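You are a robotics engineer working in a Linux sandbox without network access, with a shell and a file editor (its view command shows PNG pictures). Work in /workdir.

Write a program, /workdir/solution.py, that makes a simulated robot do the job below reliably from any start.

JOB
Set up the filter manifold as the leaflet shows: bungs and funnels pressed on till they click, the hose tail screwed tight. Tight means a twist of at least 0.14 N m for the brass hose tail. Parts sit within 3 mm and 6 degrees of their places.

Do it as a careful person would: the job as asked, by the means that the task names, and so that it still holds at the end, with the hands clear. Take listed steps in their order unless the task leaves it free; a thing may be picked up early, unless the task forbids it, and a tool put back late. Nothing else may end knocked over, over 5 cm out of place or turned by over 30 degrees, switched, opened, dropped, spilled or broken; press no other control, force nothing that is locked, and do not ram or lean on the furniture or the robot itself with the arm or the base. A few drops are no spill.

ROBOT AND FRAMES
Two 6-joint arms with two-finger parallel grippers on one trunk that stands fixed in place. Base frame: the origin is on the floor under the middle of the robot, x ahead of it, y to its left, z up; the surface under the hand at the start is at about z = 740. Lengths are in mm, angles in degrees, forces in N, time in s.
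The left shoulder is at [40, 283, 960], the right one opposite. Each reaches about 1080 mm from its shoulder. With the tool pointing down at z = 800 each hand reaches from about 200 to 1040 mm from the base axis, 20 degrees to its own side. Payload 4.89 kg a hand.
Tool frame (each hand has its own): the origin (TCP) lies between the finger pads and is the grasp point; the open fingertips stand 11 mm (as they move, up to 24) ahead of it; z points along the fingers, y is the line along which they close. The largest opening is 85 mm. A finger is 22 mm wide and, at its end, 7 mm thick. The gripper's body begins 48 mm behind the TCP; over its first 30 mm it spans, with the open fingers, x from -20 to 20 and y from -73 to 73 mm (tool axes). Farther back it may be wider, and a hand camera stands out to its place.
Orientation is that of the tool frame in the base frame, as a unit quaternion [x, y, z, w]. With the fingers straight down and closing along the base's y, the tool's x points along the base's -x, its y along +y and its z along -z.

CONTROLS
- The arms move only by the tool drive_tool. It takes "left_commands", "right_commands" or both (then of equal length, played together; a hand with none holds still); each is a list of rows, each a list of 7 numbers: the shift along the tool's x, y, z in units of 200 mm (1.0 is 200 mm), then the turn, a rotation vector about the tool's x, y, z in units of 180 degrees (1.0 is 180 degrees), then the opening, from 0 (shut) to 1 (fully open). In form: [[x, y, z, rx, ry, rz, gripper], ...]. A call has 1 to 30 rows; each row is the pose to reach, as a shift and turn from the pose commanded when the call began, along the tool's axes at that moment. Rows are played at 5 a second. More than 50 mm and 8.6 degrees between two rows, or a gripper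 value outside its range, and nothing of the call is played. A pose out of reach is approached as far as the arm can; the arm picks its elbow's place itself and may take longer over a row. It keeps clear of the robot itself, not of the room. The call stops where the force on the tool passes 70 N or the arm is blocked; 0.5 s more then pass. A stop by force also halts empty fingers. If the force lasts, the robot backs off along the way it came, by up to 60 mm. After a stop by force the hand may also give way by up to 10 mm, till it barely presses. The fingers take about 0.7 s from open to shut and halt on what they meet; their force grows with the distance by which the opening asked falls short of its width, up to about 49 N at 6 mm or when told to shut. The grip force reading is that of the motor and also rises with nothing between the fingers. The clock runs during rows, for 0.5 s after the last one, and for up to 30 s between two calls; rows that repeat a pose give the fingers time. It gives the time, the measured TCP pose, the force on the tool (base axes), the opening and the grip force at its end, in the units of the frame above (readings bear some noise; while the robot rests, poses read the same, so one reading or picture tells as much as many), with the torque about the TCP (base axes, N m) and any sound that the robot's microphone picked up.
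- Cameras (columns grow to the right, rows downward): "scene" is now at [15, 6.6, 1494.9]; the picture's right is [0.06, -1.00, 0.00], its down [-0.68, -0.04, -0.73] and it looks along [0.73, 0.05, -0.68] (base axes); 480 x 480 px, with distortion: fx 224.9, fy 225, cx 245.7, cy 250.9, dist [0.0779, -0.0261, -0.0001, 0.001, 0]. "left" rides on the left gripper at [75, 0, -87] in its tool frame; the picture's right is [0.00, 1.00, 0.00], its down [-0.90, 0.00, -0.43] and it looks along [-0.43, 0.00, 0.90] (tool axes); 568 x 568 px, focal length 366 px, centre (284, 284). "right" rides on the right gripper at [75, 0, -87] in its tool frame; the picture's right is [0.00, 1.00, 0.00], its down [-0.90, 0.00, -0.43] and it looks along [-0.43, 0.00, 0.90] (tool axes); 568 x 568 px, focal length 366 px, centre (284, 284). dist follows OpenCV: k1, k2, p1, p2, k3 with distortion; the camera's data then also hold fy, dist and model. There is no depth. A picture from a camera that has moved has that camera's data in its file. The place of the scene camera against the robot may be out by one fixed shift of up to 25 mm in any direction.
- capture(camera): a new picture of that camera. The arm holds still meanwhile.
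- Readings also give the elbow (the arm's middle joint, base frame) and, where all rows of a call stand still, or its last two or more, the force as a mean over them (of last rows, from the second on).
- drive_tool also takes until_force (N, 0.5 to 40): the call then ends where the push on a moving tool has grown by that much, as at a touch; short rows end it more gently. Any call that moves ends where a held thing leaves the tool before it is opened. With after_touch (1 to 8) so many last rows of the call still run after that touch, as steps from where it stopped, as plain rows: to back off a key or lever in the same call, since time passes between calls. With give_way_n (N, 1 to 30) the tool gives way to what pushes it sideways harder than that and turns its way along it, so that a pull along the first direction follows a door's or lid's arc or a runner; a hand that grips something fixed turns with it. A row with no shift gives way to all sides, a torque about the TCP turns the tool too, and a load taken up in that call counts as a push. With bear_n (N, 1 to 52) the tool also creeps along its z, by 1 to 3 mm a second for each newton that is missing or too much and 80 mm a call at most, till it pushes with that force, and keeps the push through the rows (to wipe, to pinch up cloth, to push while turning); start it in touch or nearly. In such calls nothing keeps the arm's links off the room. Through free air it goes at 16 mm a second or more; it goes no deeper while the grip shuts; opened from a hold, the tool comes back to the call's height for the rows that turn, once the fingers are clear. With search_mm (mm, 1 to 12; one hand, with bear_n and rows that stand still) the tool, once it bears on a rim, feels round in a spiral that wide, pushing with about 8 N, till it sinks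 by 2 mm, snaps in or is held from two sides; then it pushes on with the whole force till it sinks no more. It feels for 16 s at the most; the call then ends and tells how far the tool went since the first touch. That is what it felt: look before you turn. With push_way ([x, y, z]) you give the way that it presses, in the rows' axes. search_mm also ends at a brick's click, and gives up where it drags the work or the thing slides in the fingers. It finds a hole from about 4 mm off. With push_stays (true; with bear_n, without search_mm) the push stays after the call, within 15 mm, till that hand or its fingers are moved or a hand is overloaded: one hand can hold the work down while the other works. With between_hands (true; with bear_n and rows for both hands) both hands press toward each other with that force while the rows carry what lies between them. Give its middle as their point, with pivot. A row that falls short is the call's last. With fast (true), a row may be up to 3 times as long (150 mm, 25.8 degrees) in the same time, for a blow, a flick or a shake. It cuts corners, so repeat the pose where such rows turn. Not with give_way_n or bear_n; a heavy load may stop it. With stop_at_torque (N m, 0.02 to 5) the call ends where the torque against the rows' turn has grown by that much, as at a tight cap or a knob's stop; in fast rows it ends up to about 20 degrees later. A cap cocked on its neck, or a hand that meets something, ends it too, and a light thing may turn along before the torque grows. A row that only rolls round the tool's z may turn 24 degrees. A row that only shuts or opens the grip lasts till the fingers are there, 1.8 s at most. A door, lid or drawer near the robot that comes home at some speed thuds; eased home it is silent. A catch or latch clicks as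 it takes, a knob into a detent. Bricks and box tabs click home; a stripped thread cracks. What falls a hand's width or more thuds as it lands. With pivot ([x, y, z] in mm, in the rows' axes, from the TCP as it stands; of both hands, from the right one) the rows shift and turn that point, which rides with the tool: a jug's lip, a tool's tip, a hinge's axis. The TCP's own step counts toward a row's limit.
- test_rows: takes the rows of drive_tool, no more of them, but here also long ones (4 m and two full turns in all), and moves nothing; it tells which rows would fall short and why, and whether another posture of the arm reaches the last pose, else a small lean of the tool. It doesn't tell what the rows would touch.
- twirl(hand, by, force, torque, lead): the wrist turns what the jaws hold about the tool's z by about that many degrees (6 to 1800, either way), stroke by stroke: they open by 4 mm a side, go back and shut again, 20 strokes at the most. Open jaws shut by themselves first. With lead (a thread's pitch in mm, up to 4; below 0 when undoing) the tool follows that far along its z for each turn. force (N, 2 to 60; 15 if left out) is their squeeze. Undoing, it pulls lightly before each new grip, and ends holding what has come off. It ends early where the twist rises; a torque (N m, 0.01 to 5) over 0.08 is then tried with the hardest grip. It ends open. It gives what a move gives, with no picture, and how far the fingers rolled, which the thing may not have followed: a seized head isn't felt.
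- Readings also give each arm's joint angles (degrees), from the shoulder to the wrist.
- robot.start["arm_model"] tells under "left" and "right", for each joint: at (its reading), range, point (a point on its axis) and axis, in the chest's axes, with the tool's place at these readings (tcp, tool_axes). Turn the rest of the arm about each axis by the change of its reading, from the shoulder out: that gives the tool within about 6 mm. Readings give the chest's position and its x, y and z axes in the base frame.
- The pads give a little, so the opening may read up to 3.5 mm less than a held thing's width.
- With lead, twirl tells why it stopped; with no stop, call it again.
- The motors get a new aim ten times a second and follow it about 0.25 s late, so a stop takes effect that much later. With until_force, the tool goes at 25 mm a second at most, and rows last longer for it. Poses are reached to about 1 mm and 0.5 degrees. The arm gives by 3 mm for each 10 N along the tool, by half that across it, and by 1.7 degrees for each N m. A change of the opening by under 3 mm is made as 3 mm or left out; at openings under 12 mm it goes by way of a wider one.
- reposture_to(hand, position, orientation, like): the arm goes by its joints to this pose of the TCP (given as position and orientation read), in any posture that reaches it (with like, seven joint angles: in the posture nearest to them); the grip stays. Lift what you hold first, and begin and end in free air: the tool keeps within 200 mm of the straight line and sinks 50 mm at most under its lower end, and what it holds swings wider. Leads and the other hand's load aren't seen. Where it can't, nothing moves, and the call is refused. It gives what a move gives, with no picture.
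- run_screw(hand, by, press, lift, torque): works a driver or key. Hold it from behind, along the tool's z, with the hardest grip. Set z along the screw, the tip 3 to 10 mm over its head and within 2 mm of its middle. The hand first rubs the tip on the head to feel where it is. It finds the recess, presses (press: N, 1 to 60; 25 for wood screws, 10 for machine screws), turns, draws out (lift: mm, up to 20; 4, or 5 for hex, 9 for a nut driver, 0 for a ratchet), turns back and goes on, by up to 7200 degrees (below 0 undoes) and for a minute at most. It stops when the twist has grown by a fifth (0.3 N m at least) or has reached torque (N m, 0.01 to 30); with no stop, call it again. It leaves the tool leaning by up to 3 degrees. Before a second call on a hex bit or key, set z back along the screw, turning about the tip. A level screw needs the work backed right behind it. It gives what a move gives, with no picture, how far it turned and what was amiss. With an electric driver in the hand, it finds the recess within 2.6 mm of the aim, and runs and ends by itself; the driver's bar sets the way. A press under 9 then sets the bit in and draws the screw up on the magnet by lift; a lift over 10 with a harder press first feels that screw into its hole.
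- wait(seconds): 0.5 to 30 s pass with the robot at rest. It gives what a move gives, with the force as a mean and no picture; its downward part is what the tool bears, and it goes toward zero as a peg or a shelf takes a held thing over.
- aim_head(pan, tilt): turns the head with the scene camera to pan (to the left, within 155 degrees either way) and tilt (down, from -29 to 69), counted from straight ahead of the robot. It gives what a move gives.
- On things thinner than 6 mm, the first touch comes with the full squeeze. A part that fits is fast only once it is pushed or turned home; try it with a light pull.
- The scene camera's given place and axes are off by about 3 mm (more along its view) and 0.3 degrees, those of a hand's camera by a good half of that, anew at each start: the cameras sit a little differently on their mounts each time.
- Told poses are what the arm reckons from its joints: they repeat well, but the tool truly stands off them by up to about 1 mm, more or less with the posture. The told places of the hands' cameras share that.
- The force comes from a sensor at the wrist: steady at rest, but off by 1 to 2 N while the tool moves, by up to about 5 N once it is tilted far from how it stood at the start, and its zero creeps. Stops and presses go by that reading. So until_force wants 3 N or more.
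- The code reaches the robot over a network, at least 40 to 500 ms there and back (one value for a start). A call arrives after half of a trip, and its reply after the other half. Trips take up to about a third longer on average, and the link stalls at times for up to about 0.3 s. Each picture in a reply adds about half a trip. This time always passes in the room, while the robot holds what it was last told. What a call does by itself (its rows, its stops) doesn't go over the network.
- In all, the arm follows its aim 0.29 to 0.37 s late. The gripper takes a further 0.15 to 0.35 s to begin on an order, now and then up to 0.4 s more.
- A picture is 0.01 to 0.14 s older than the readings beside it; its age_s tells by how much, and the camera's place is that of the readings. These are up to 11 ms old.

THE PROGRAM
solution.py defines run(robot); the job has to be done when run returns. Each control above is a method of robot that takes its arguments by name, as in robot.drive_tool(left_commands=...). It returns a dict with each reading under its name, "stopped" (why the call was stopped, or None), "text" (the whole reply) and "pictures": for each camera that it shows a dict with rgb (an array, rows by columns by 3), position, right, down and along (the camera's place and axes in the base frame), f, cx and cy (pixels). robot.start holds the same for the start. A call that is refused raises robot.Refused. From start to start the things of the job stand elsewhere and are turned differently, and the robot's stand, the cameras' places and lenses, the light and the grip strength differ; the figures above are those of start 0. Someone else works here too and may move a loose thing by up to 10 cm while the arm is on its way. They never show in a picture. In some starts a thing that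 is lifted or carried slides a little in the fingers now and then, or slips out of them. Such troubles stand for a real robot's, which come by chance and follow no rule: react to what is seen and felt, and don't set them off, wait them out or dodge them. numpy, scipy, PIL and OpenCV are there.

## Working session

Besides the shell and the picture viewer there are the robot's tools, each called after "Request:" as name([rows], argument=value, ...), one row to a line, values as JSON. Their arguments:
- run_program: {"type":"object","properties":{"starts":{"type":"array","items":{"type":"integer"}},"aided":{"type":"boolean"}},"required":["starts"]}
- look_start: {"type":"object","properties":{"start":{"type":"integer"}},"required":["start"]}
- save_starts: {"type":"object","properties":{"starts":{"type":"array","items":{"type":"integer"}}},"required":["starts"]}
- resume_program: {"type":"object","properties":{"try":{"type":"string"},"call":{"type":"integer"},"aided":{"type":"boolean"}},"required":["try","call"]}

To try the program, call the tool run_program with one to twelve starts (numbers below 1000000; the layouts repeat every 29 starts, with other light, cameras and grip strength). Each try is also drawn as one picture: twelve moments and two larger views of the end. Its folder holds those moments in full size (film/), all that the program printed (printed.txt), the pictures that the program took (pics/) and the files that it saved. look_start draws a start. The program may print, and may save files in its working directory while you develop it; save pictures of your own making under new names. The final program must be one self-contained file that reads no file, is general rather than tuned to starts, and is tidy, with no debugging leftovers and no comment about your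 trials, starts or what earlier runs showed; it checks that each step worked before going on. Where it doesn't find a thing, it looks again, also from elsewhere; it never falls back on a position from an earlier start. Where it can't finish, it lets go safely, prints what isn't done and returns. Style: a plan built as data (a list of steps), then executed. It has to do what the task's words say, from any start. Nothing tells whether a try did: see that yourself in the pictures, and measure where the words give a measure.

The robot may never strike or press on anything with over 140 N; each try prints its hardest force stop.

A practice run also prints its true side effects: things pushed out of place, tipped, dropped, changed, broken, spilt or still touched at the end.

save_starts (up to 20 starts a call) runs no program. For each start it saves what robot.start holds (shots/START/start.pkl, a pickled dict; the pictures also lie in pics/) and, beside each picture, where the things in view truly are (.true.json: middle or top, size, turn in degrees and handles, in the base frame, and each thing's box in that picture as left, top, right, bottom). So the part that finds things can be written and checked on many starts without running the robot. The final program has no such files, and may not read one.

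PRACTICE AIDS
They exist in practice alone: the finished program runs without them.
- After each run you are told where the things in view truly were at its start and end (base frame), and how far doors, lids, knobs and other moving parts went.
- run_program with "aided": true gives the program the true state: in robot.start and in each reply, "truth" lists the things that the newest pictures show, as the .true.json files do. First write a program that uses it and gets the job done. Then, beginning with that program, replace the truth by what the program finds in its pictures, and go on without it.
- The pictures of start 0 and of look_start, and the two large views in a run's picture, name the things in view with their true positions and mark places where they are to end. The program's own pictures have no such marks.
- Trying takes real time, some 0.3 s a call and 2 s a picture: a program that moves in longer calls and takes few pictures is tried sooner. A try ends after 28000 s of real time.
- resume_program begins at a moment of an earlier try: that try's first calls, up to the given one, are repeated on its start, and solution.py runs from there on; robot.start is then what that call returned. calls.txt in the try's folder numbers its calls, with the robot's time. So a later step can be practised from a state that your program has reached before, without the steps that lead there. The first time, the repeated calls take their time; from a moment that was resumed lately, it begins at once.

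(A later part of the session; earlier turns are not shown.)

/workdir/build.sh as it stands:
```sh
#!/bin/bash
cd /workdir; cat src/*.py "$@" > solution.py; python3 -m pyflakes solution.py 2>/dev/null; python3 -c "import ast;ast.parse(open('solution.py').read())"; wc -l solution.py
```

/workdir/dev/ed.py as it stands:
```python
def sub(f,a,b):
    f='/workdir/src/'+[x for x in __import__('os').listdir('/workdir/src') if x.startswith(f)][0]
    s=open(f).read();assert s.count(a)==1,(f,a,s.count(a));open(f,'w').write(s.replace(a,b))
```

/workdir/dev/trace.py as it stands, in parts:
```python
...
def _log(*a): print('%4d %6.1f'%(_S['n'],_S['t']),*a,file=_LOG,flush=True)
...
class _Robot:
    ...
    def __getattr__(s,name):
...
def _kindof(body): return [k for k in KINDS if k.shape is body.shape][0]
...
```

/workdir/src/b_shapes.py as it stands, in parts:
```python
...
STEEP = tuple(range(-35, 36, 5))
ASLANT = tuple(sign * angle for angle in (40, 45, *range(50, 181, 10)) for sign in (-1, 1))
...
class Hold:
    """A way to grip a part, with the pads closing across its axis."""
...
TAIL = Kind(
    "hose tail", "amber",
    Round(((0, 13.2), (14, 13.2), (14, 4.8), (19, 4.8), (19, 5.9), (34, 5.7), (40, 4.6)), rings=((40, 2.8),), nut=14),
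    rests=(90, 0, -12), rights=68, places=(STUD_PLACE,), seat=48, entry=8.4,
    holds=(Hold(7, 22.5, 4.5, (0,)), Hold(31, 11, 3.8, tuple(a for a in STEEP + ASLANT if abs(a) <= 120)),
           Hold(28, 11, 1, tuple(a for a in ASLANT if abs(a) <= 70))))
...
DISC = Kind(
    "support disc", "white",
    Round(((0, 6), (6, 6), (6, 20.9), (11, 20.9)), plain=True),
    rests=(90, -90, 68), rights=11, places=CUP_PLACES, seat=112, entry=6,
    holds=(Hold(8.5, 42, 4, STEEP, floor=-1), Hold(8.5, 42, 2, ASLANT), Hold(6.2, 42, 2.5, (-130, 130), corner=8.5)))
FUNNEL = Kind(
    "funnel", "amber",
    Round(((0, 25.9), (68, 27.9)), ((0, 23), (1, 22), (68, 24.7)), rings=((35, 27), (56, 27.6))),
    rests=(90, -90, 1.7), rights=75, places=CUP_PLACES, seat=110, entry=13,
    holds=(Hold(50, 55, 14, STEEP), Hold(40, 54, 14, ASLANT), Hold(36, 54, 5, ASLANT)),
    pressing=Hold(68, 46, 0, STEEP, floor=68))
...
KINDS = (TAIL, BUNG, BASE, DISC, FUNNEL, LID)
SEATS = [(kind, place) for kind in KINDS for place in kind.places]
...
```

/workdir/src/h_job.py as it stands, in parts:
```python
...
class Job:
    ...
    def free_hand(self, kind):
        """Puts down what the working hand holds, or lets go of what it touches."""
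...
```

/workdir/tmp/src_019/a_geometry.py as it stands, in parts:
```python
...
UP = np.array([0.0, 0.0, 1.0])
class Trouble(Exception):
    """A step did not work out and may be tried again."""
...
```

```bash
cd /workdir && cat dev/trace.py dev/t28.py dev/t29.py dev/lib.py dev/ed.py dev/sum.py; ls runs | tail -30
```

```text
# ======== practice instrumentation (not part of the final program)
import sys as _sys, pickle as _pickle, time as _time, traceback as _tb
np.set_printoptions(suppress=True,linewidth=200,precision=1)
_LOG=open('log.txt','w');_PICS=[];_S={'truth':[],'n':0,'t':0,'job':None}
def _log(*a): print('%4d %6.1f'%(_S['n'],_S['t']),*a,file=_LOG,flush=True)
def _who():
    f=_sys._getframe(2);n=[]
    while f and len(n)<9:
        if f.f_code.co_name not in('wrapper','call','advance','install','play','follow','run','_run','<module>','<listcomp>') and 'self' in f.f_locals and isinstance(f.f_locals['self'],(Arm,Job)): n.append(f.f_code.co_name)
        f=f.f_back
    return '<'.join(n[:3])
class _Robot:
    def __init__(s,r): s.r=r;s.start=r.start;s.Refused=r.Refused
    def __getattr__(s,name):
        def call(**kw):
            r=getattr(s.r,name)(**kw);_S['n']+=1;_S['t']=r.get('time_s',_S['t'])
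            if name=='capture':
                t=r.get('truth');_S['truth']=(t['things'] if isinstance(t,dict) else t) or [];_S['pic']=r['pictures'][kw['camera']]
            else:
                h=kw.get('hand') or ('left' if 'left_commands' in kw else 'right')
                p=pose_of(np.array(r[h+'_position']),Rotation.from_quat(r[h+'_orientation']).as_matrix())
                ex={k:v for k,v in r.items() if k not in('text','pictures','truth','stopped','time_s') and not k.startswith(('left','right','chest','head','stopped'))}
                _log('  ',h[0],_who(),len(kw.get(h+'_commands',[])),{k:v for k,v in kw.items() if 'comm' not in k and k not in('hand','push_way')} or '',p,'F',r[h+'_wrist_force'],'o',r[h+'_opening'],'g',r[h+'_grasp_force'],str(r['stopped']).split(': ')[-1][:40] if r['stopped'] else '',ex or '')
            return r
        return call
_KN={'hose tail':'brass','bung':'bung','filter base':'base','support disc':'disc','funnel':'amber','lid':'lid'}
def _err(kind,body):
    c=[t for t in _S['truth'] if _KN[kind.name] in t['name']]
    if not c: return ''
    t=min(c,key=lambda t:np.linalg.norm(t['centre']-body.middle))
    return 'ERR %s tilt %.1f true %s'%(body.middle-t['centre'],angle_between(body.axis,UP),t['tilt'])
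def _b(b): return None if b is None else (b.origin.copy(),b.axes.copy())
def _wrap(cls,name,after=None,before=None):
    f=getattr(cls,name)
    def wrapper(*a,**k):
        if before: before(*a,**k)
        r=f(*a,**k)
        if after: after(r,*a,**k)
        return r
    setattr(cls,name,wrapper)
def _kindof(body): return [k for k in KINDS if k.shape is body.shape][0]
def _pic(r,arm):
    B=_S['job'].bench
    _PICS.append(dict(n=_S['n'],who=_who(),hand=arm.hand,pose=arm.pose.copy(),opening=arm.opening,mount=arm.mount.copy(),truth=_S['truth'],data={k:v for k,v in _S['pic'].items() if k!='rgb'},
        frame=_b(B.frame),fitted=[(KINDS.index(k),p) for k,p in B.fitted],loose=[(KINDS.index(p.kind),*_b(p.body)) for p in B.loose],fixtures=[(f.shape.size,*_b(f)) for f in (B.rack,B.leaflet) if f],
        load=arm.load and (KINDS.index(_kindof(arm.load)),*_b(arm.load)),hold=arm.hold and arm.hold.height))
    _log('  ',arm.hand[0],'PICTURE',len(_PICS)-1,_who())
_wrap(Arm,'picture',_pic)
_fit0=fit
def fit(*a,**k):
    r=_fit0(*a,**k);_S['fit']=r;return r
_bf0=best_fit
def best_fit(pic,guesses,*a,**k):
    b,s=_bf0(pic,guesses,*a,**k);g=guesses[0];_S['fit']=Fit(np.append(b.middle-g.middle,[0,0,angle_between(b.axis,g.axis)]),None,s,0,None);return b,s
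def _f(): r=_S['fit'];return 'sup %.2f n %d ch %s'%(r.support,r.count,r.change)
_wrap(Bench,'confirm',lambda r,s,pic,part,*a:(_sys._getframe(2).f_code.co_name!='absorb' or not r) and _log('      confirm',part.kind.name,part.body.middle,r,_f(),_err(part.kind,part.body)))
def _man(r,s,*a,**k):
    t=[t for t in _S['truth'] if 'manif' in t['name']]
    _log('      manifold',r,_f(),*(('ERR',s.frame.to_world(np.array([17.3,0,0]))[:2]-t[0]['centre'][:2],'%.1f'%wrap(bearing(s.frame.axes[:,0])-t[0]['yaw'])) if t else()))
_wrap(Bench,'track_manifold',_man)
_wrap(Arm,'watch_load',lambda r,s,*a:_log('      load',_f(),r,_err(_kindof(s.load),s.held()[0])))
_wrap(Arm,'note_load',lambda r,s,*a:_log('      note',_f(),'at',s.load.to_world(s.hold.height*UP),_err(_kindof(s.load),s.held()[0])))
_wrap(Bench,'find_seat',lambda r,s,*a:_log('      seat',_f()))
_wrap(Bench,'examine',lambda r,s,pic,k,p:_log('      seated',bool(r and sits(r,s.seat(k,p))),_f(),k.name,r is not None,_err(k,s.seat(k,p))))
_wrap(Arm,'lower',lambda r,s,pose,*a:_log('      lowered: off',wrap(s.pose-pose)),lambda s,pose,*a:_log('      lower to',pose))
_wrap(Job,'install',None,lambda s,k,p:_log('=====',k.name,p))
_wrap(Job,'recover',None,lambda s,k,p:_log('+++ recover'))
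_wrap(Job,'approach',None,lambda s,part,leg:_log('--- pick',part.kind.name,part.body.middle,part.body.axis,leg.hand,leg.hold.height,leg.pick,leg.put,leg.final))
_wrap(Job,'survey',lambda r,s:_log('survey',s.bench.frame.origin,[a.mount for a in s.arms.values()],[(p.kind.name,p.body.middle.round().tolist(),round(p.score,2)) for p in s.bench.loose]))
_wrap(Job,'__init__',lambda r,s,*a:_S.update(job=s))
_ti=Trouble.__init__
def _tinit(s,*a): Exception.__init__(s,*a);_log('!!!!!',type(s).__name__,*a);_S.setdefault('troubles',[]).append('%d:%s'%(_S['n'],a[0][:48]))
Trouble.__init__=_tinit
_run=run
def run(robot):
    t=_time.time()
    try: _run(_Robot(robot))
    except Exception: _log(_tb.format_exc());print(_tb.format_exc().strip().split('\n')[-1][:150])
    _pickle.dump(_PICS,open('pics.pkl','wb'))
    print('calls',_S['n'],'pics',len(_PICS),'real %.0f'%(_time.time()-t),'cpu %.0f'%_time.process_time(),_S.get('troubles',''))
from lib import *
from t13 import bench
import multiprocessing as mp
def one(run):
    B=bench(run);rng=np.random.default_rng(int(run[-2:]));out=[]
    for kind in KINDS:
        for e in kind.rests:
            if e==90 or (len(sys.argv)>1 and kind.name.split()[-1] not in sys.argv[1:]): continue
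            place=kind.places[rng.integers(len(kind.places))];seat=B.seat(kind,place)
            for _ in range(200):
                b=resting(kind.shape,seat.origin+rng.normal(size=3)*110,e,rng.uniform(0,360));pts=b.to_world(np.vstack(b.shape.hulls()))
                if min(o.shape.distance(o.to_own(pts)).min() for o in B.obstacles())>1 and cv2.pointPolygonTest(B.ground,b.middle[:2].tolist(),True)>-20: break
            room=min(o.shape.distance(o.to_own(pts)).min() for o in B.obstacles())
            part=Part(kind,b);s='';t=time.time()
            for n in range(6):
                B.loose.append(part);leg=next_leg(B,part,seat,'right');B.loose.remove(part)
                if not leg: s+='NONE';break
                s+='%d:%d/%d '%(kind.holds.index(leg.hold),lean_of(leg.pick),lean_of(leg.put))
                if leg.final: break
                g=elevation_of(leg.goal.axis);s+='(%.0f) '%g
                part=Part(kind,leg.goal if min(abs(g-r) for r in kind.rests)<1 else resting(kind.shape,leg.goal.origin,68 if kind is DISC else 90,bearing(leg.goal.axis)))
            out.append((kind.name,e,s+' r%.0f %.0fs'%(room,time.time()-t)))
        for p in kind.places: B.loose.remove(B.parts(kind)[0]);B.fitted.append((kind,p))
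    return out
if __name__=='__main__':
    with mp.Pool(2) as P: R=sum(P.map(one,RUNS[:10]),[])
    for key in sorted({r[:2] for r in R}): print(key,[r[2] for r in R if r[:2]==key])
from lib import *
import lib
from dataclasses import replace
from t13 import bench
import multiprocessing as mp
def one(run):
    B=bench(run);rng=np.random.default_rng(int(run[-2:]));out=[]
    for kind in KINDS:
      for rep in range(2):
        for e in kind.rests:
            place=kind.places[rng.integers(len(kind.places))];seat=B.seat(kind,place)
            for _ in range(200):
                b=resting(kind.shape,seat.origin+rng.normal(size=3)*90,e,rng.uniform(0,360));pts=b.to_world(np.vstack(b.shape.hulls()))
                if min(o.shape.distance(o.to_own(pts)).min() for o in B.obstacles())>0 and cv2.pointPolygonTest(B.ground,b.middle[:2].tolist(),True)>-20: break
            O=B.obstacles();row=[]
            def anyok(H,play): 
                lib.PLAY=play;return any(best_grasps(h,hold,b,O)[0].min()<np.inf for h in SIDE for hold in H)
            H=kind.holds;ALL=tuple(sorted(set(STEEP+ASLANT)))
            T=[replace(h,bite=3,corner=c,floor=-np.inf,angles=ALL) for h in H[-1:] for c in (-7,0,7)]
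            row=[anyok(H,22),anyok(H,9),anyok(T,22),anyok(list(H)+T,9)];lib.PLAY=22
            out.append((kind.name,e,row))
      for p in kind.places: B.loose.remove(B.parts(kind)[0]);B.fitted.append((kind,p))
    return out
if __name__=='__main__':
    with mp.Pool(2) as P: R=sum(P.map(one,RUNS),[])
    for key in sorted({r[:2] for r in R}): print(key,np.mean([r[2] for r in R if r[:2]==key],0))
    print(np.mean([r[2] for r in R],0))
import sys,pickle,glob,time,os
import numpy as np
np.set_printoptions(suppress=True,linewidth=200,precision=2)
SRC=''.join(open(f).read() for f in sorted(glob.glob('/workdir/src/*.py')))
exec(compile(SRC,'SRC','exec'))
sys.path.insert(0,'/workdir/dev')
from mont import mont
CAMAX=np.array([[0,1,0],[-.9035,0,-.4285],[-.4285,0,.9035]]).T
def topic(d,opening=85,read=None,hand=None):
    A=np.stack([d[k] for k in('right','down','along')],1)
    if read and hand+'_position' in read:
        pose=pose_of(np.array(read[hand+'_position']),Rotation.from_quat(read[hand+'_orientation']).as_matrix());opening=read[hand+'_opening']
    else:
        R=A@CAMAX.T;pose=pose_of(d['position']-R@CAMERA_PLACE,R)
    return Picture(hand,d,pose,opening,np.zeros(6))
def load(run):
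    V=pickle.load(open(run+'/views.pkl','rb'))
    for v in V: v['P']=topic(v['pic'],85,v['read'],v['hand'])
    return V
RUNS=sorted(glob.glob('/workdir/runs/01[34]_start*'))
def alltruth(V):
    T={}
    for v in V:
        for t in v['truth'] or []: T[(t['name'],tuple(np.round(np.array(t['centre'])/8)))]=t
    L=[]
    for t in T.values():
        if not any(u['name']==t['name'] and np.linalg.norm(np.subtract(u['centre'],t['centre']))<5 for u in L): L.append(t)
    return L
KN={'brass':TAIL,'bung':BUNG,'base':BASE,'disc':DISC,'amber':FUNNEL,'lid':LID}
def tbody(t):
    k=[v for n,v in KN.items() if n in t['name']]
    if not k:
        R=turn(t['yaw']*UP);return None,Body(None,np.array([*t['centre'][:2],TABLE])-R[:,0]*17.3,R)
    k=k[0]
    if t['tilt']>45: return k,resting(k.shape,t['centre'],90-t['tilt'],t['yaw']+(180 if k is FUNNEL else -90))
    return k,Body(k.shape,np.array(t['centre'])-UP*k.shape.length/2)
def draw(P,bodies,others=(),z=1,col=(0,255,0),im=None):
    if im is None: im=cv2.resize(P.rgb[:,:,::-1],None,fx=z,fy=z,interpolation=cv2.INTER_CUBIC)
    if bodies:
        for p in visible_edges(P,bodies,others)[1]:
            x,y=((p+.5)*z-.5).round().astype(int);cv2.circle(im,(x,y),0 if z<3 else 1,col,-1)
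    return im
def crop(P,im,body,z,half=None):
    c=(P.project(body.middle)+.5)*z;h=int(half or body.shape.bound[0]*P.scale(body.middle)*z*1.3)
    return cv2.getRectSubPix(im,(2*h,2*h),(float(c[0]),float(c[1])))
def loadcal(run):
    V=load(run);cal,o,a=pickle.load(open(run+'/cal.pkl','rb'))
    for v in V: v['P'].remount(cal[v['hand']])
    return V,Body(None,o,a)
def tryload(run):
    run=run if run.startswith('/') else glob.glob('/workdir/runs/%s*'%run)[0]
    M=pickle.load(open(run+'/pics.pkl','rb'));F=[f for f in sorted(glob.glob(run+'/pics/*.png'),key=lambda f:int(os.path.basename(f).split('_')[0])) if not os.path.basename(f).startswith('000')]
    for m,f in zip(M,F[-len(M):]): m['file']=f
    return M
def pic(m):
    return Picture(m['hand'],{**m['data'],'rgb':cv2.imread(m['file'])[:,:,::-1]},m['pose'],m['opening'],m['mount'])
def benchof(m):
    B=Bench();B.frame=m['frame'] and Body(None,*m['frame']);B.loose=[Part(KINDS[k],Body(KINDS[k].shape,o,a)) for k,o,a in m['loose']];F=[Body(Box(s),o,a) for s,o,a in m['fixtures']]+[None,None]
    B.fitted=[(KINDS[k],p) for k,p in m['fitted']];B.rack,B.leaflet=F[:2];return B
def heldof(m): return [Body(KINDS[m['load'][0]].shape,*m['load'][1:]).from_tool(m['pose'])] if m['load'] else []
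def sub(f,a,b):
    f='/workdir/src/'+[x for x in __import__('os').listdir('/workdir/src') if x.startswith(f)][0]
    s=open(f).read();assert s.count(a)==1,(f,a,s.count(a));open(f,'w').write(s.replace(a,b))
import sys,re,glob
def nums(s): return [float(x) for x in re.findall(r'-?\d+\.?\d*',s)]
for pat in sys.argv[1:]:
  for run in sorted(glob.glob('/workdir/runs/%s*'%pat)):
    print('##',run.split('/')[-1],end='')
    for l in open(run+'/log.txt'):
        l=re.sub(' +',' ',l.strip());w=l.split(' ')
        if '=====' in l: print('\n%s %s:'%(w[0],l.split('===== ')[1].split(' ')[-2][:4]),end='')
        elif '--- pick' in l: print(' |%s'%('L' if ' left ' in l else 'R'),end='')
        elif 'lower to' in l: v=nums(l.split('lower to')[1]);print(' ln%.0f'%(v[4]**2+v[5]**2)**.5,end='')
        elif 'lowered' in l: print(' L(%.1f %.1f %.1f)'%tuple(nums(l.split('off')[1])[:3]),end='')
        elif 'first touch' in l: print(' S(%s)'%l.split("touch': [")[1].split(']')[0].replace(',',''),end='')
        elif ' load sup' in l: v=nums(l.split('sup')[1]);print(' ld%.2f(%.1f %.1f %.1f %.0f)'%(v[0],*v[2:5],sum(x*x for x in v[5:8])**.5),end='')
        elif ' seated ' in l: v=nums(l.split('sup')[1]);print(' %s%.2f(%.1f %.1f %.1f %.0f)'%('OK' if 'True' in l else 'NOT',v[0],*v[2:5],sum(x*x for x in v[5:8])**.5),end='')
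        elif '!!!!!' in l: print(' !!%s %s'%(w[0],l.split('!!!!!')[1][:60]),end='')
        if 'snap' in l: print(' SNAP',end='')
        if ' push<' in l: print(' p%.0f'%nums(l.split(' F ')[1])[2],end='')
        if 'passed its limit' in l: print(' LIMIT',end='')
    print()
018_start30
018_start31
018_start32
018_start33
018_start36
018_start39
019_start30
019_start31
019_start32
019_start33
019_start34
019_start36
019_start39
019_start41
019_start49
019_start50
019_start51
019_start55
020_start58
020_start64
020_start66
020_start67
020_start69
020_start71
020_start72
020_start73
020_start74
020_start75
020_start76
020_start77
```

```bash
cd /workdir/dev && cp -r ../src ../tmp/src_021 && python3 - <<'E'
from ed import sub
sub('b','Hold(19, 36, 6, ASLANT, shut=32)),','Hold(19, 36, 6, ASLANT, shut=32),\n           Hold(16, 36, 3, STEEP + ASLANT, shut=32)),')
sub('b','Hold(37, 52, 11, ASLANT)))','Hold(37, 52, 11, ASLANT), Hold(37, 52, 3, STEEP + ASLANT)))')
E
cat t13.py | head -30; time python3 t29.py
```

```text
from lib import *
import multiprocessing as mp
def bench(run):
    cal,o,a=pickle.load(open(run+'/cal.pkl','rb'));L,F=pickle.load(open(run+'/bench.pkl','rb'))
    B=Bench();B.frame=Body(None,o,a);B.loose=[Part(KINDS[k],Body(KINDS[k].shape,o,a),s) for k,o,a,s in L];B.rack,B.leaflet=[Body(Box(s),o,a) for s,o,a in F];B.mark_ground();return B
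def one(run):
    B=bench(run);out=[];t=time.time();cur={h:np.array([380,640*SIDE[h],1080,0,0,0.]) for h in SIDE};ST=[]
    for kind in KINDS:
        for place in kind.places:
            s=kind.name[:2].upper()+':'
            try:
                for n in range(6):
                    part=B.parts(kind)[0];leg=next_leg(B,part,B.seat(kind,place),'right');h=leg.hand
                    s+='%s%d/%d '%(h[0],lean_of(leg.pick),lean_of(leg.put))
                    route(h,cur[h],backed(leg.pick,70),hand_balls(leg.hold.width+22),B.obstacles())
                    B.loose.remove(part);load=part.body.in_tool(leg.pick);pts=load.to_world(np.vstack(load.shape.hulls())[::3])
                    balls=np.vstack([hand_balls(leg.hold.width),np.c_[pts,np.ones(len(pts))]]);a=shifted(leg.pick,45*UP);row=[leg.final]
                    for g in (None,B.ground):
                        t0=time.time();r=route(h,a,shifted(leg.put,(kind.entry+22 if leg.final else 45)*UP),balls,B.obstacles(),g);t0=time.time()-t0
                        ps=np.vstack([between(h,p,q,32,7.5) for p,q in zip([a,*r],r)]);fl,gp=gaps(h,ps,balls,B.obstacles())
                        row+=[len(ps),(fl>80).sum(),gp[:-1].min() if len(gp)>1 else 40,len(r),t0]
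                    ST.append(row)
                    cur[h]=backed(leg.put,70)
                    if leg.final: break
                    e=elevation_of(leg.goal.axis);s+='(%.0f) '%e if e<89 else '';B.loose.append(Part(kind,leg.goal if min(abs(e-r) for r in kind.rests)<1 else resting(kind.shape,leg.goal.origin,90,0)))
            except Exception as e: s+='!!'+repr(e)+str(part.body.middle.round());B.loose=[p for p in B.loose if p is not part]
            B.fitted.append((kind,place));out.append(s)
    return run[-8:]+' %.0fs '%(time.time()-t)+''.join(out),ST
if __name__=='__main__':
  ST=[]
('bung', -90) [0.88 0.94 0.97 1.  ]
('bung', 0) [0.91 0.91 0.91 0.94]
('bung', 20) [0.75 0.84 0.81 0.88]
('bung', 90) [1. 1. 1. 1.]
('filter base', -90) [0.91 0.94 0.97 1.  ]
('filter base', 0) [0.91 0.94 0.97 0.97]
('filter base', 34) [1. 1. 1. 1.]
('filter base', 90) [1. 1. 1. 1.]
('funnel', -90) [0.84 0.84 0.88 0.88]
('funnel', 1.7) [0.91 0.91 0.94 0.94]
('funnel', 90) [0.91 0.91 0.91 0.94]
('hose tail', -12) [0.53 0.62 0.62 0.69]
('hose tail', 0) [0.81 0.84 0.94 0.94]
('hose tail', 90) [0.97 1.   1.   1.  ]
('lid', -90) [0.94 0.94 0.97 0.97]
('lid', -52) [0.84 0.84 0.84 0.84]
('lid', 90) [0.88 0.88 0.78 0.88]
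('support disc', -90) [0.41 0.41 0.   0.41]
('support disc', 68) [0.53 0.53 0.53 0.59]
('support disc', 90) [0.44 0.44 0.44 0.44]
[0.82 0.84 0.82 0.86]
real	3m16.524s
user	6m13.177s
sys	0m10.843s
```

```bash
cd /workdir/runs && for r in 01[89]_* 020_*; do if grep -q "left the fingers" $r/log.txt; then echo "## $r"; grep -n -B7 "left the fingers" $r/log.txt | grep -v "PICTURE\|note\|confirm" | cut -c1-170 | tail -4; fi; done
```

```text
## 019_start34
511- 320  573.0    l set_opening<pick<carry 3  [ 551.  -173.1  771.9 -126.2   31.1   24.2] F [0.3, 1.7, 3.1] o 54.5 g 63.4  
514- 322  574.3    l move<pick<carry 2  [ 551.2 -172.7  816.  -126.3   31.2   24. ] F [-1.4, 1.7, -0.5] o 54.5 g 62.6  
515- 323  577.5    l move<travel<stage 22  [570.8 -63.9 889.7 -77.6  38.1   5.3] F [-0.4, 1.2, 0.2] o 0.0 g 41.5 the held thing left the tool; the comman {'heard': 'thud'
516: 323  577.5 !!!!! Trouble the part has left the fingers
## 019_start50
59-  50  107.5    l feel<approach<carry 15 {'until_force': 8} [574.7 -85.3 766.1  -2.2   0.1  -0. ] F [0.3, 0.0, 0.4] o 44.4 g 0.1  
62-  52  110.0    l set_opening<pick<carry 3  [575.  -85.2 766.1  -2.2   0.1  -0. ] F [0.2, 0.2, 0.2] o 22.3 g 60.5  
65-  54  111.7    l move<pick<carry 2  [574.9 -85.2 811.2  -2.2   0.1  -0. ] F [0.0, -0.3, -0.4] o 0.0 g 43.5 the held thing left the tool; the comman 
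66:  54  111.7 !!!!! Trouble the part has left the fingers
## 020_start66
272- 182  393.9    l set_opening<pick<carry 3  [741.2 392.9 797.9  10.1  -0.1  -0.1] F [-0.7, 1.2, -1.5] o 40.9 g 55.6  
275- 184  395.1    l move<pick<carry 2  [741.  393.1 842.4  10.1  -0.2  -0.1] F [-0.3, 0.6, -2.8] o 40.9 g 56.1  
276- 185  398.2    l move<travel<insert 15  [749.7 201.3 939.5  -9.3   0.    0.2] F [-1.5, 0.7, -0.9] o 0.0 g 23.7 the held thing left the tool; the comman 
277: 185  398.2 !!!!! Trouble the part has left the fingers
## 020_start67
62-  52  116.9    l set_opening<pick<carry 3  [574.4  40.  766.4 -51.8   0.1   0.1] F [-0.4, -0.5, 0.4] o 22.5 g 56.5  
65-  54  118.5    l move<pick<carry 2  [574.5  39.9 811.6 -51.8   0.1   0.1] F [-0.4, -0.3, -0.4] o 22.5 g 57.1  
66-  55  120.0    l move<travel<insert 12  [587.1  29.9 849.9 -52.3  -0.3  -0. ] F [0.3, 0.3, 1.1] o 0.0 g 45.1 the held thing left the tool; the comman 
67:  55  120.0 !!!!! Trouble the part has left the fingers
## 020_start74
435- 283  570.1    r set_opening<pick<carry 3  [667.4 122.3 771.3 135.3  30.9 -30.6] F [-0.4, 0.7, 0.3] o 53.7 g 54.2  
438- 285  571.4    r move<pick<carry 2  [667.4 122.5 816.  135.3  30.9 -30.6] F [0.1, 0.7, -1.1] o 53.7 g 53.5  
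439- 286  573.0    r move<travel<stage 22  [666.9 122.3 890.3 135.3  31.  -30.4] F [-0.1, 0.5, -0.1] o 0.0 g 31.6 the held thing left the tool; the comman 
440: 286  573.0 !!!!! Trouble the part has left the fingers
## 020_start77
144- 102  278.1    l feel<approach<carry 14 {'until_force': 8} [831.7  96.5 775.7 -10.   -0.2   0. ] F [0.2, -0.7, -0.4] o 58.3 g 0.1  
147- 104  281.2    l set_opening<pick<carry 3  [831.7  96.5 775.2 -10.    0.4   0.1] F [0.2, -0.1, 0.1] o 34.7 g 4.7 the held thing left the tool; the comman 
150- 106  282.9    l move<pick<carry 2  [831.8  96.4 820.6 -10.    0.6  -0. ] F [0.4, -0.4, -0.7] o 32.5 g 0.1 the held thing left the tool; the comman 
151: 106  282.9 !!!!! Trouble the part has left the fingers
```

```bash
cd /workdir/dev && python3 - <<'E'
from ed import sub
sub('b','''Hold(8.5, 42, 2, ASLANT), Hold(6.2, 42, 2.5, (-130, 130), corner=8.5)))''','''Hold(8.5, 42, 3, STEEP + ASLANT, corner=6),
           Hold(6.2, 42, 2.5, tuple(a for a in ASLANT if abs(a) >= 130), corner=8.5)))''')
sub('f','lying = {kind.rights, *kind.rests} - {90, -90}','lying = {kind.rights, *kind.rests} - {90}')
sub('f','if elevation < 90 else [0]:','if abs(elevation) < 90 else [0]:')
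E
cat > drop.py <<'E'

# ======== practice only: lets go of loads in mid air, to exercise the recovery
_DROP={'p':0.16,'kinds':None}
_Robot0=_Robot
class _Robot(_Robot0):
    def __init__(s,r):
        super().__init__(r);s.rng=np.random.default_rng(int(abs(sum(r.start['left_position'])*10+sum(r.start['right_position'])*170)));s.count={}
    def drive_tool(s,**kw):
        call=_Robot0.__getattr__(s,'drive_tool');arm=_S['job'].arm;key=arm.hand+'_commands'
        f=_sys._getframe(1);names=[]
        while f: names.append(f.f_code.co_name);f=f.f_back
        if arm.load and len(kw)==1 and key in kw and 'travel' in names and 'free_hand' not in names:
            kind=_kindof(arm.load)
            if s.rng.random()<_DROP['p']*{TAIL:2,DISC:1.5,FUNNEL:.6}.get(kind,1) and s.count.get(kind,0)<2:
                s.count[kind]=s.count.get(kind,0)+1
                rows=[list(r) for r in kw[key]];k=s.rng.integers(len(rows));rows=(rows+rows[-1:]*3)[:k+3]
                for r in rows[k:]: r[6]=min(arm.hold.width+14,85)/85
                r=call(**{key:rows});_log('##### DROP',kind.name,k,len(kw[key]),np.array(r[arm.hand+'_position']))
                _S.setdefault('troubles',[]).append('DROP '+kind.name[-4:])
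                r=dict(call(**{key:[[0,0,0,0,0,0,min(arm.hold.width+14,85)/85]]*2}));r['stopped']='the held thing left the tool';r[arm.hand+'_opening']=arm.opening
                return r
        return call(**kw)
_inst=Job.install
def _install(s,kind,place):
    if (kind,place) not in SEATS: return
    try: _inst(s,kind,place)
    except GivingUp as e:
        _log('XXXXX gave up',e);_S.setdefault('troubles',[]).append('GAVE UP %s %s'%(kind.name,str(e)[:40]))
        for k in KINDS[KINDS.index(kind):]:
            if (k,place) in SEATS: SEATS.remove((k,place))
        with suppress(Trouble): s.free_hand(kind)
Job.install=_install
PLAN=[(n,_install if n[-1].isdigit() else f,a) for n,f,a in PLAN]
def _tinit(s,*a):
    Exception.__init__(s,*a);_log('!!!!!',type(s).__name__,*a)
    if 'left the fingers' not in a[0]: _S.setdefault('troubles',[]).append('%d:%s'%(_S['n'],a[0][:40]))
Trouble.__init__=_tinit
E
grep -n "PLAN" trace.py; sed -i 's/for kind in KINDS:\n      for rep/X/' t29.py; time python3 t28.py disc bung base
```

```text
('bung', -90) ['NONE r16 16s', 'NONE r46 28s', 'NONE r11 25s', 'NONE r50 10s', 'NONE r31 24s', 'NONE r2 1s', 'NONE r3 17s', 'NONE r3 1s', 'NONE r80 19s', 'NONE r1 1s']
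('bung', 0) ['2:10/10 (20) 0:50/20  r17 1s', '2:0/22 (20) 0:45/24  r32 5s', '2:22/40 (20) 0:40/30  r3 10s', 'NONE r2 1s', '1:40/50 (90) 0:0/0  r41 4s', '2:22/10 (20) 0:50/20  r11 4s', '1:9/10 (20) 0:42/30  r33 6s', 'NONE r10 1s', '1:0/20 (20) 0:50/20  r25 6s', '2:41/50 (90) 0:0/0  r10 3s']
('bung', 20) ['NONE r15 1s', '2:21/10 (20) 0:50/19  r8 8s', '1:26/50 (90) 0:0/0  r33 6s', '1:9/0 (20) 0:45/25  r23 2s', '0:42/30  r2 1s', '0:42/30  r3 1s', '2:13/10 (20) 0:46/25  r8 3s', '2:35/30 (20) 0:50/20  r16 2s', '0:45/25  r99 0s', 'NONE r13 1s']
('filter base', -90) ['2:40/50 (0) 1:19/14 (34) 0:40/15  r40 3s', '2:40/50 (0) 1:19/14 (34) 0:40/15  r22 9s', '2:50/41 (0) 1:19/14 (34) 0:40/15  r20 10s', '2:39/50 (0) 1:19/13 (34) 0:41/15  r5 8s', '2:40/50 (0) 1:19/13 (34) 0:40/15  r21 15s', '2:49/40 (0) 1:19/14 (34) 0:40/15  r93 10s', '2:50/40 (0) 1:9/25 (34) 0:37/20  r4 8s', '2:50/40 (0) 1:19/13 (34) 0:40/15  r21 3s', '2:50/40 (0) 1:19/14 (34) 0:40/15  r30 10s', '2:40/50 (0) 1:19/13 (34) 0:40/15  r26 8s']
('filter base', 0) ['NONE r2 1s', '1:20/14 (34) 0:40/15  r125 3s', '1:19/14 (34) 0:40/15  r80 3s', '1:22/13 (34) 0:36/20  r48 2s', '1:9/23 (34) 0:41/15  r43 4s', '1:27/13 (34) 0:40/15  r21 4s', '2:35/16 (34) 0:40/15  r38 3s', '1:20/34 (34) 0:40/15  r15 2s', '1:22/23 (34) 0:40/15  r49 2s', '1:41/5 (34) 0:36/20  r49 2s']
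('filter base', 34) ['0:37/20  r92 0s', '0:41/15  r41 1s', '1:16/13 (34) 0:41/15  r5 4s', '0:42/15  r10 0s', '0:22/34  r31 1s', '1:22/13 (34) 0:40/15  r33 3s', '2:25/9 (34) 0:40/15  r8 4s', '0:41/15  r46 0s', '2:25/3 (34) 0:40/15  r2 2s', '0:37/20  r9 0s']
('support disc', -90) ['NONE r7 1s', '2:0/0 (-90) 2:50/50 (11) 0:16/4  r19 22s', '2:50/50 (11) 0:12/9  r42 10s', '2:50/50 (11) 0:17/4  r21 6s', 'NONE r10 1s', '2:20/20 (-90) 2:50/50 (11) 0:16/4  r12 24s', '2:50/50 (11) 0:16/4  r63 5s', 'NONE r8 1s', '2:50/50 (11) 0:17/4  r55 11s', '2:50/50 (11) 0:17/4  r68 7s']
('support disc', 68) ['NONE r13 1s', '1:14/9 (90) 0:0/0  r13 3s', 'NONE r19 1s', '0:9/15  r31 1s', '0:4/20  r67 1s', '0:17/4  r67 1s', '0:8/25  r45 1s', 'NONE r4 1s', '0:17/4  r28 1s', 'NONE r36 1s']
real	3m55.243s
user	7m8.330s
sys	0m0.642s
```

```bash
cd /workdir/dev && python3 - <<'E'
from ed import sub
sub('b','Hold(16, 36, 3, STEEP + ASLANT, shut=32))','Hold(16, 36, 3, STEEP + ASLANT, shut=32, corner=5))')
E
timeout 500 python3 t28.py bung | cut -c1-600; cd .. && ./build.sh dev/trace.py dev/drop.py
```

```text
('bung', -90) ['2:50/40 (0) 1:41/49 (90) 0:9/9  r16 19s', '2:40/50 (0) 1:41/50 (90) 0:4/4  r46 45s', '2:40/50 (0) 1:9/10 (20) 0:45/25  r11 38s', '2:40/50 (0) 1:9/20 (20) 0:45/25  r50 15s', '2:40/50 (0) 1:40/49 (90) 0:0/0  r31 25s', 'NONE r2 1s', 'NONE r3 1s', 'NONE r3 1s', '2:40/50 (0) 2:41/50 (90) 0:0/0  r80 21s', 'NONE r1 1s']
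('bung', 0) ['2:10/10 (20) 0:50/20  r17 2s', '2:43/50 (90) 0:0/0  r32 6s', '2:48/45 (90) 0:9/9  r3 4s', 'NONE r2 1s', '1:40/50 (90) 0:0/0  r41 3s', '2:22/10 (20) 0:50/20  r11 4s', '1:9/10 (20) 0:42/30  r33 9s', '2:22/10 (20) 0:50/20  r10 1s', '2:0/20 (20) 0:50/20  r25 5s', '2:41/50 (90) 0:0/0  r10 3s']
('bung', 20) ['NONE r15 1s', '2:21/10 (20) 0:50/19  r8 7s', '2:29/45 (90) 0:0/0  r33 6s', '2:21/50 (90) 0:0/0  r23 3s', '0:42/30  r2 1s', '0:42/30  r3 0s', '2:13/13 (20) 0:46/25  r8 4s', '2:28/0 (20) 0:50/20  r16 2s', '0:45/25  r99 0s', 'NONE r13 1s']
1935 solution.py
```

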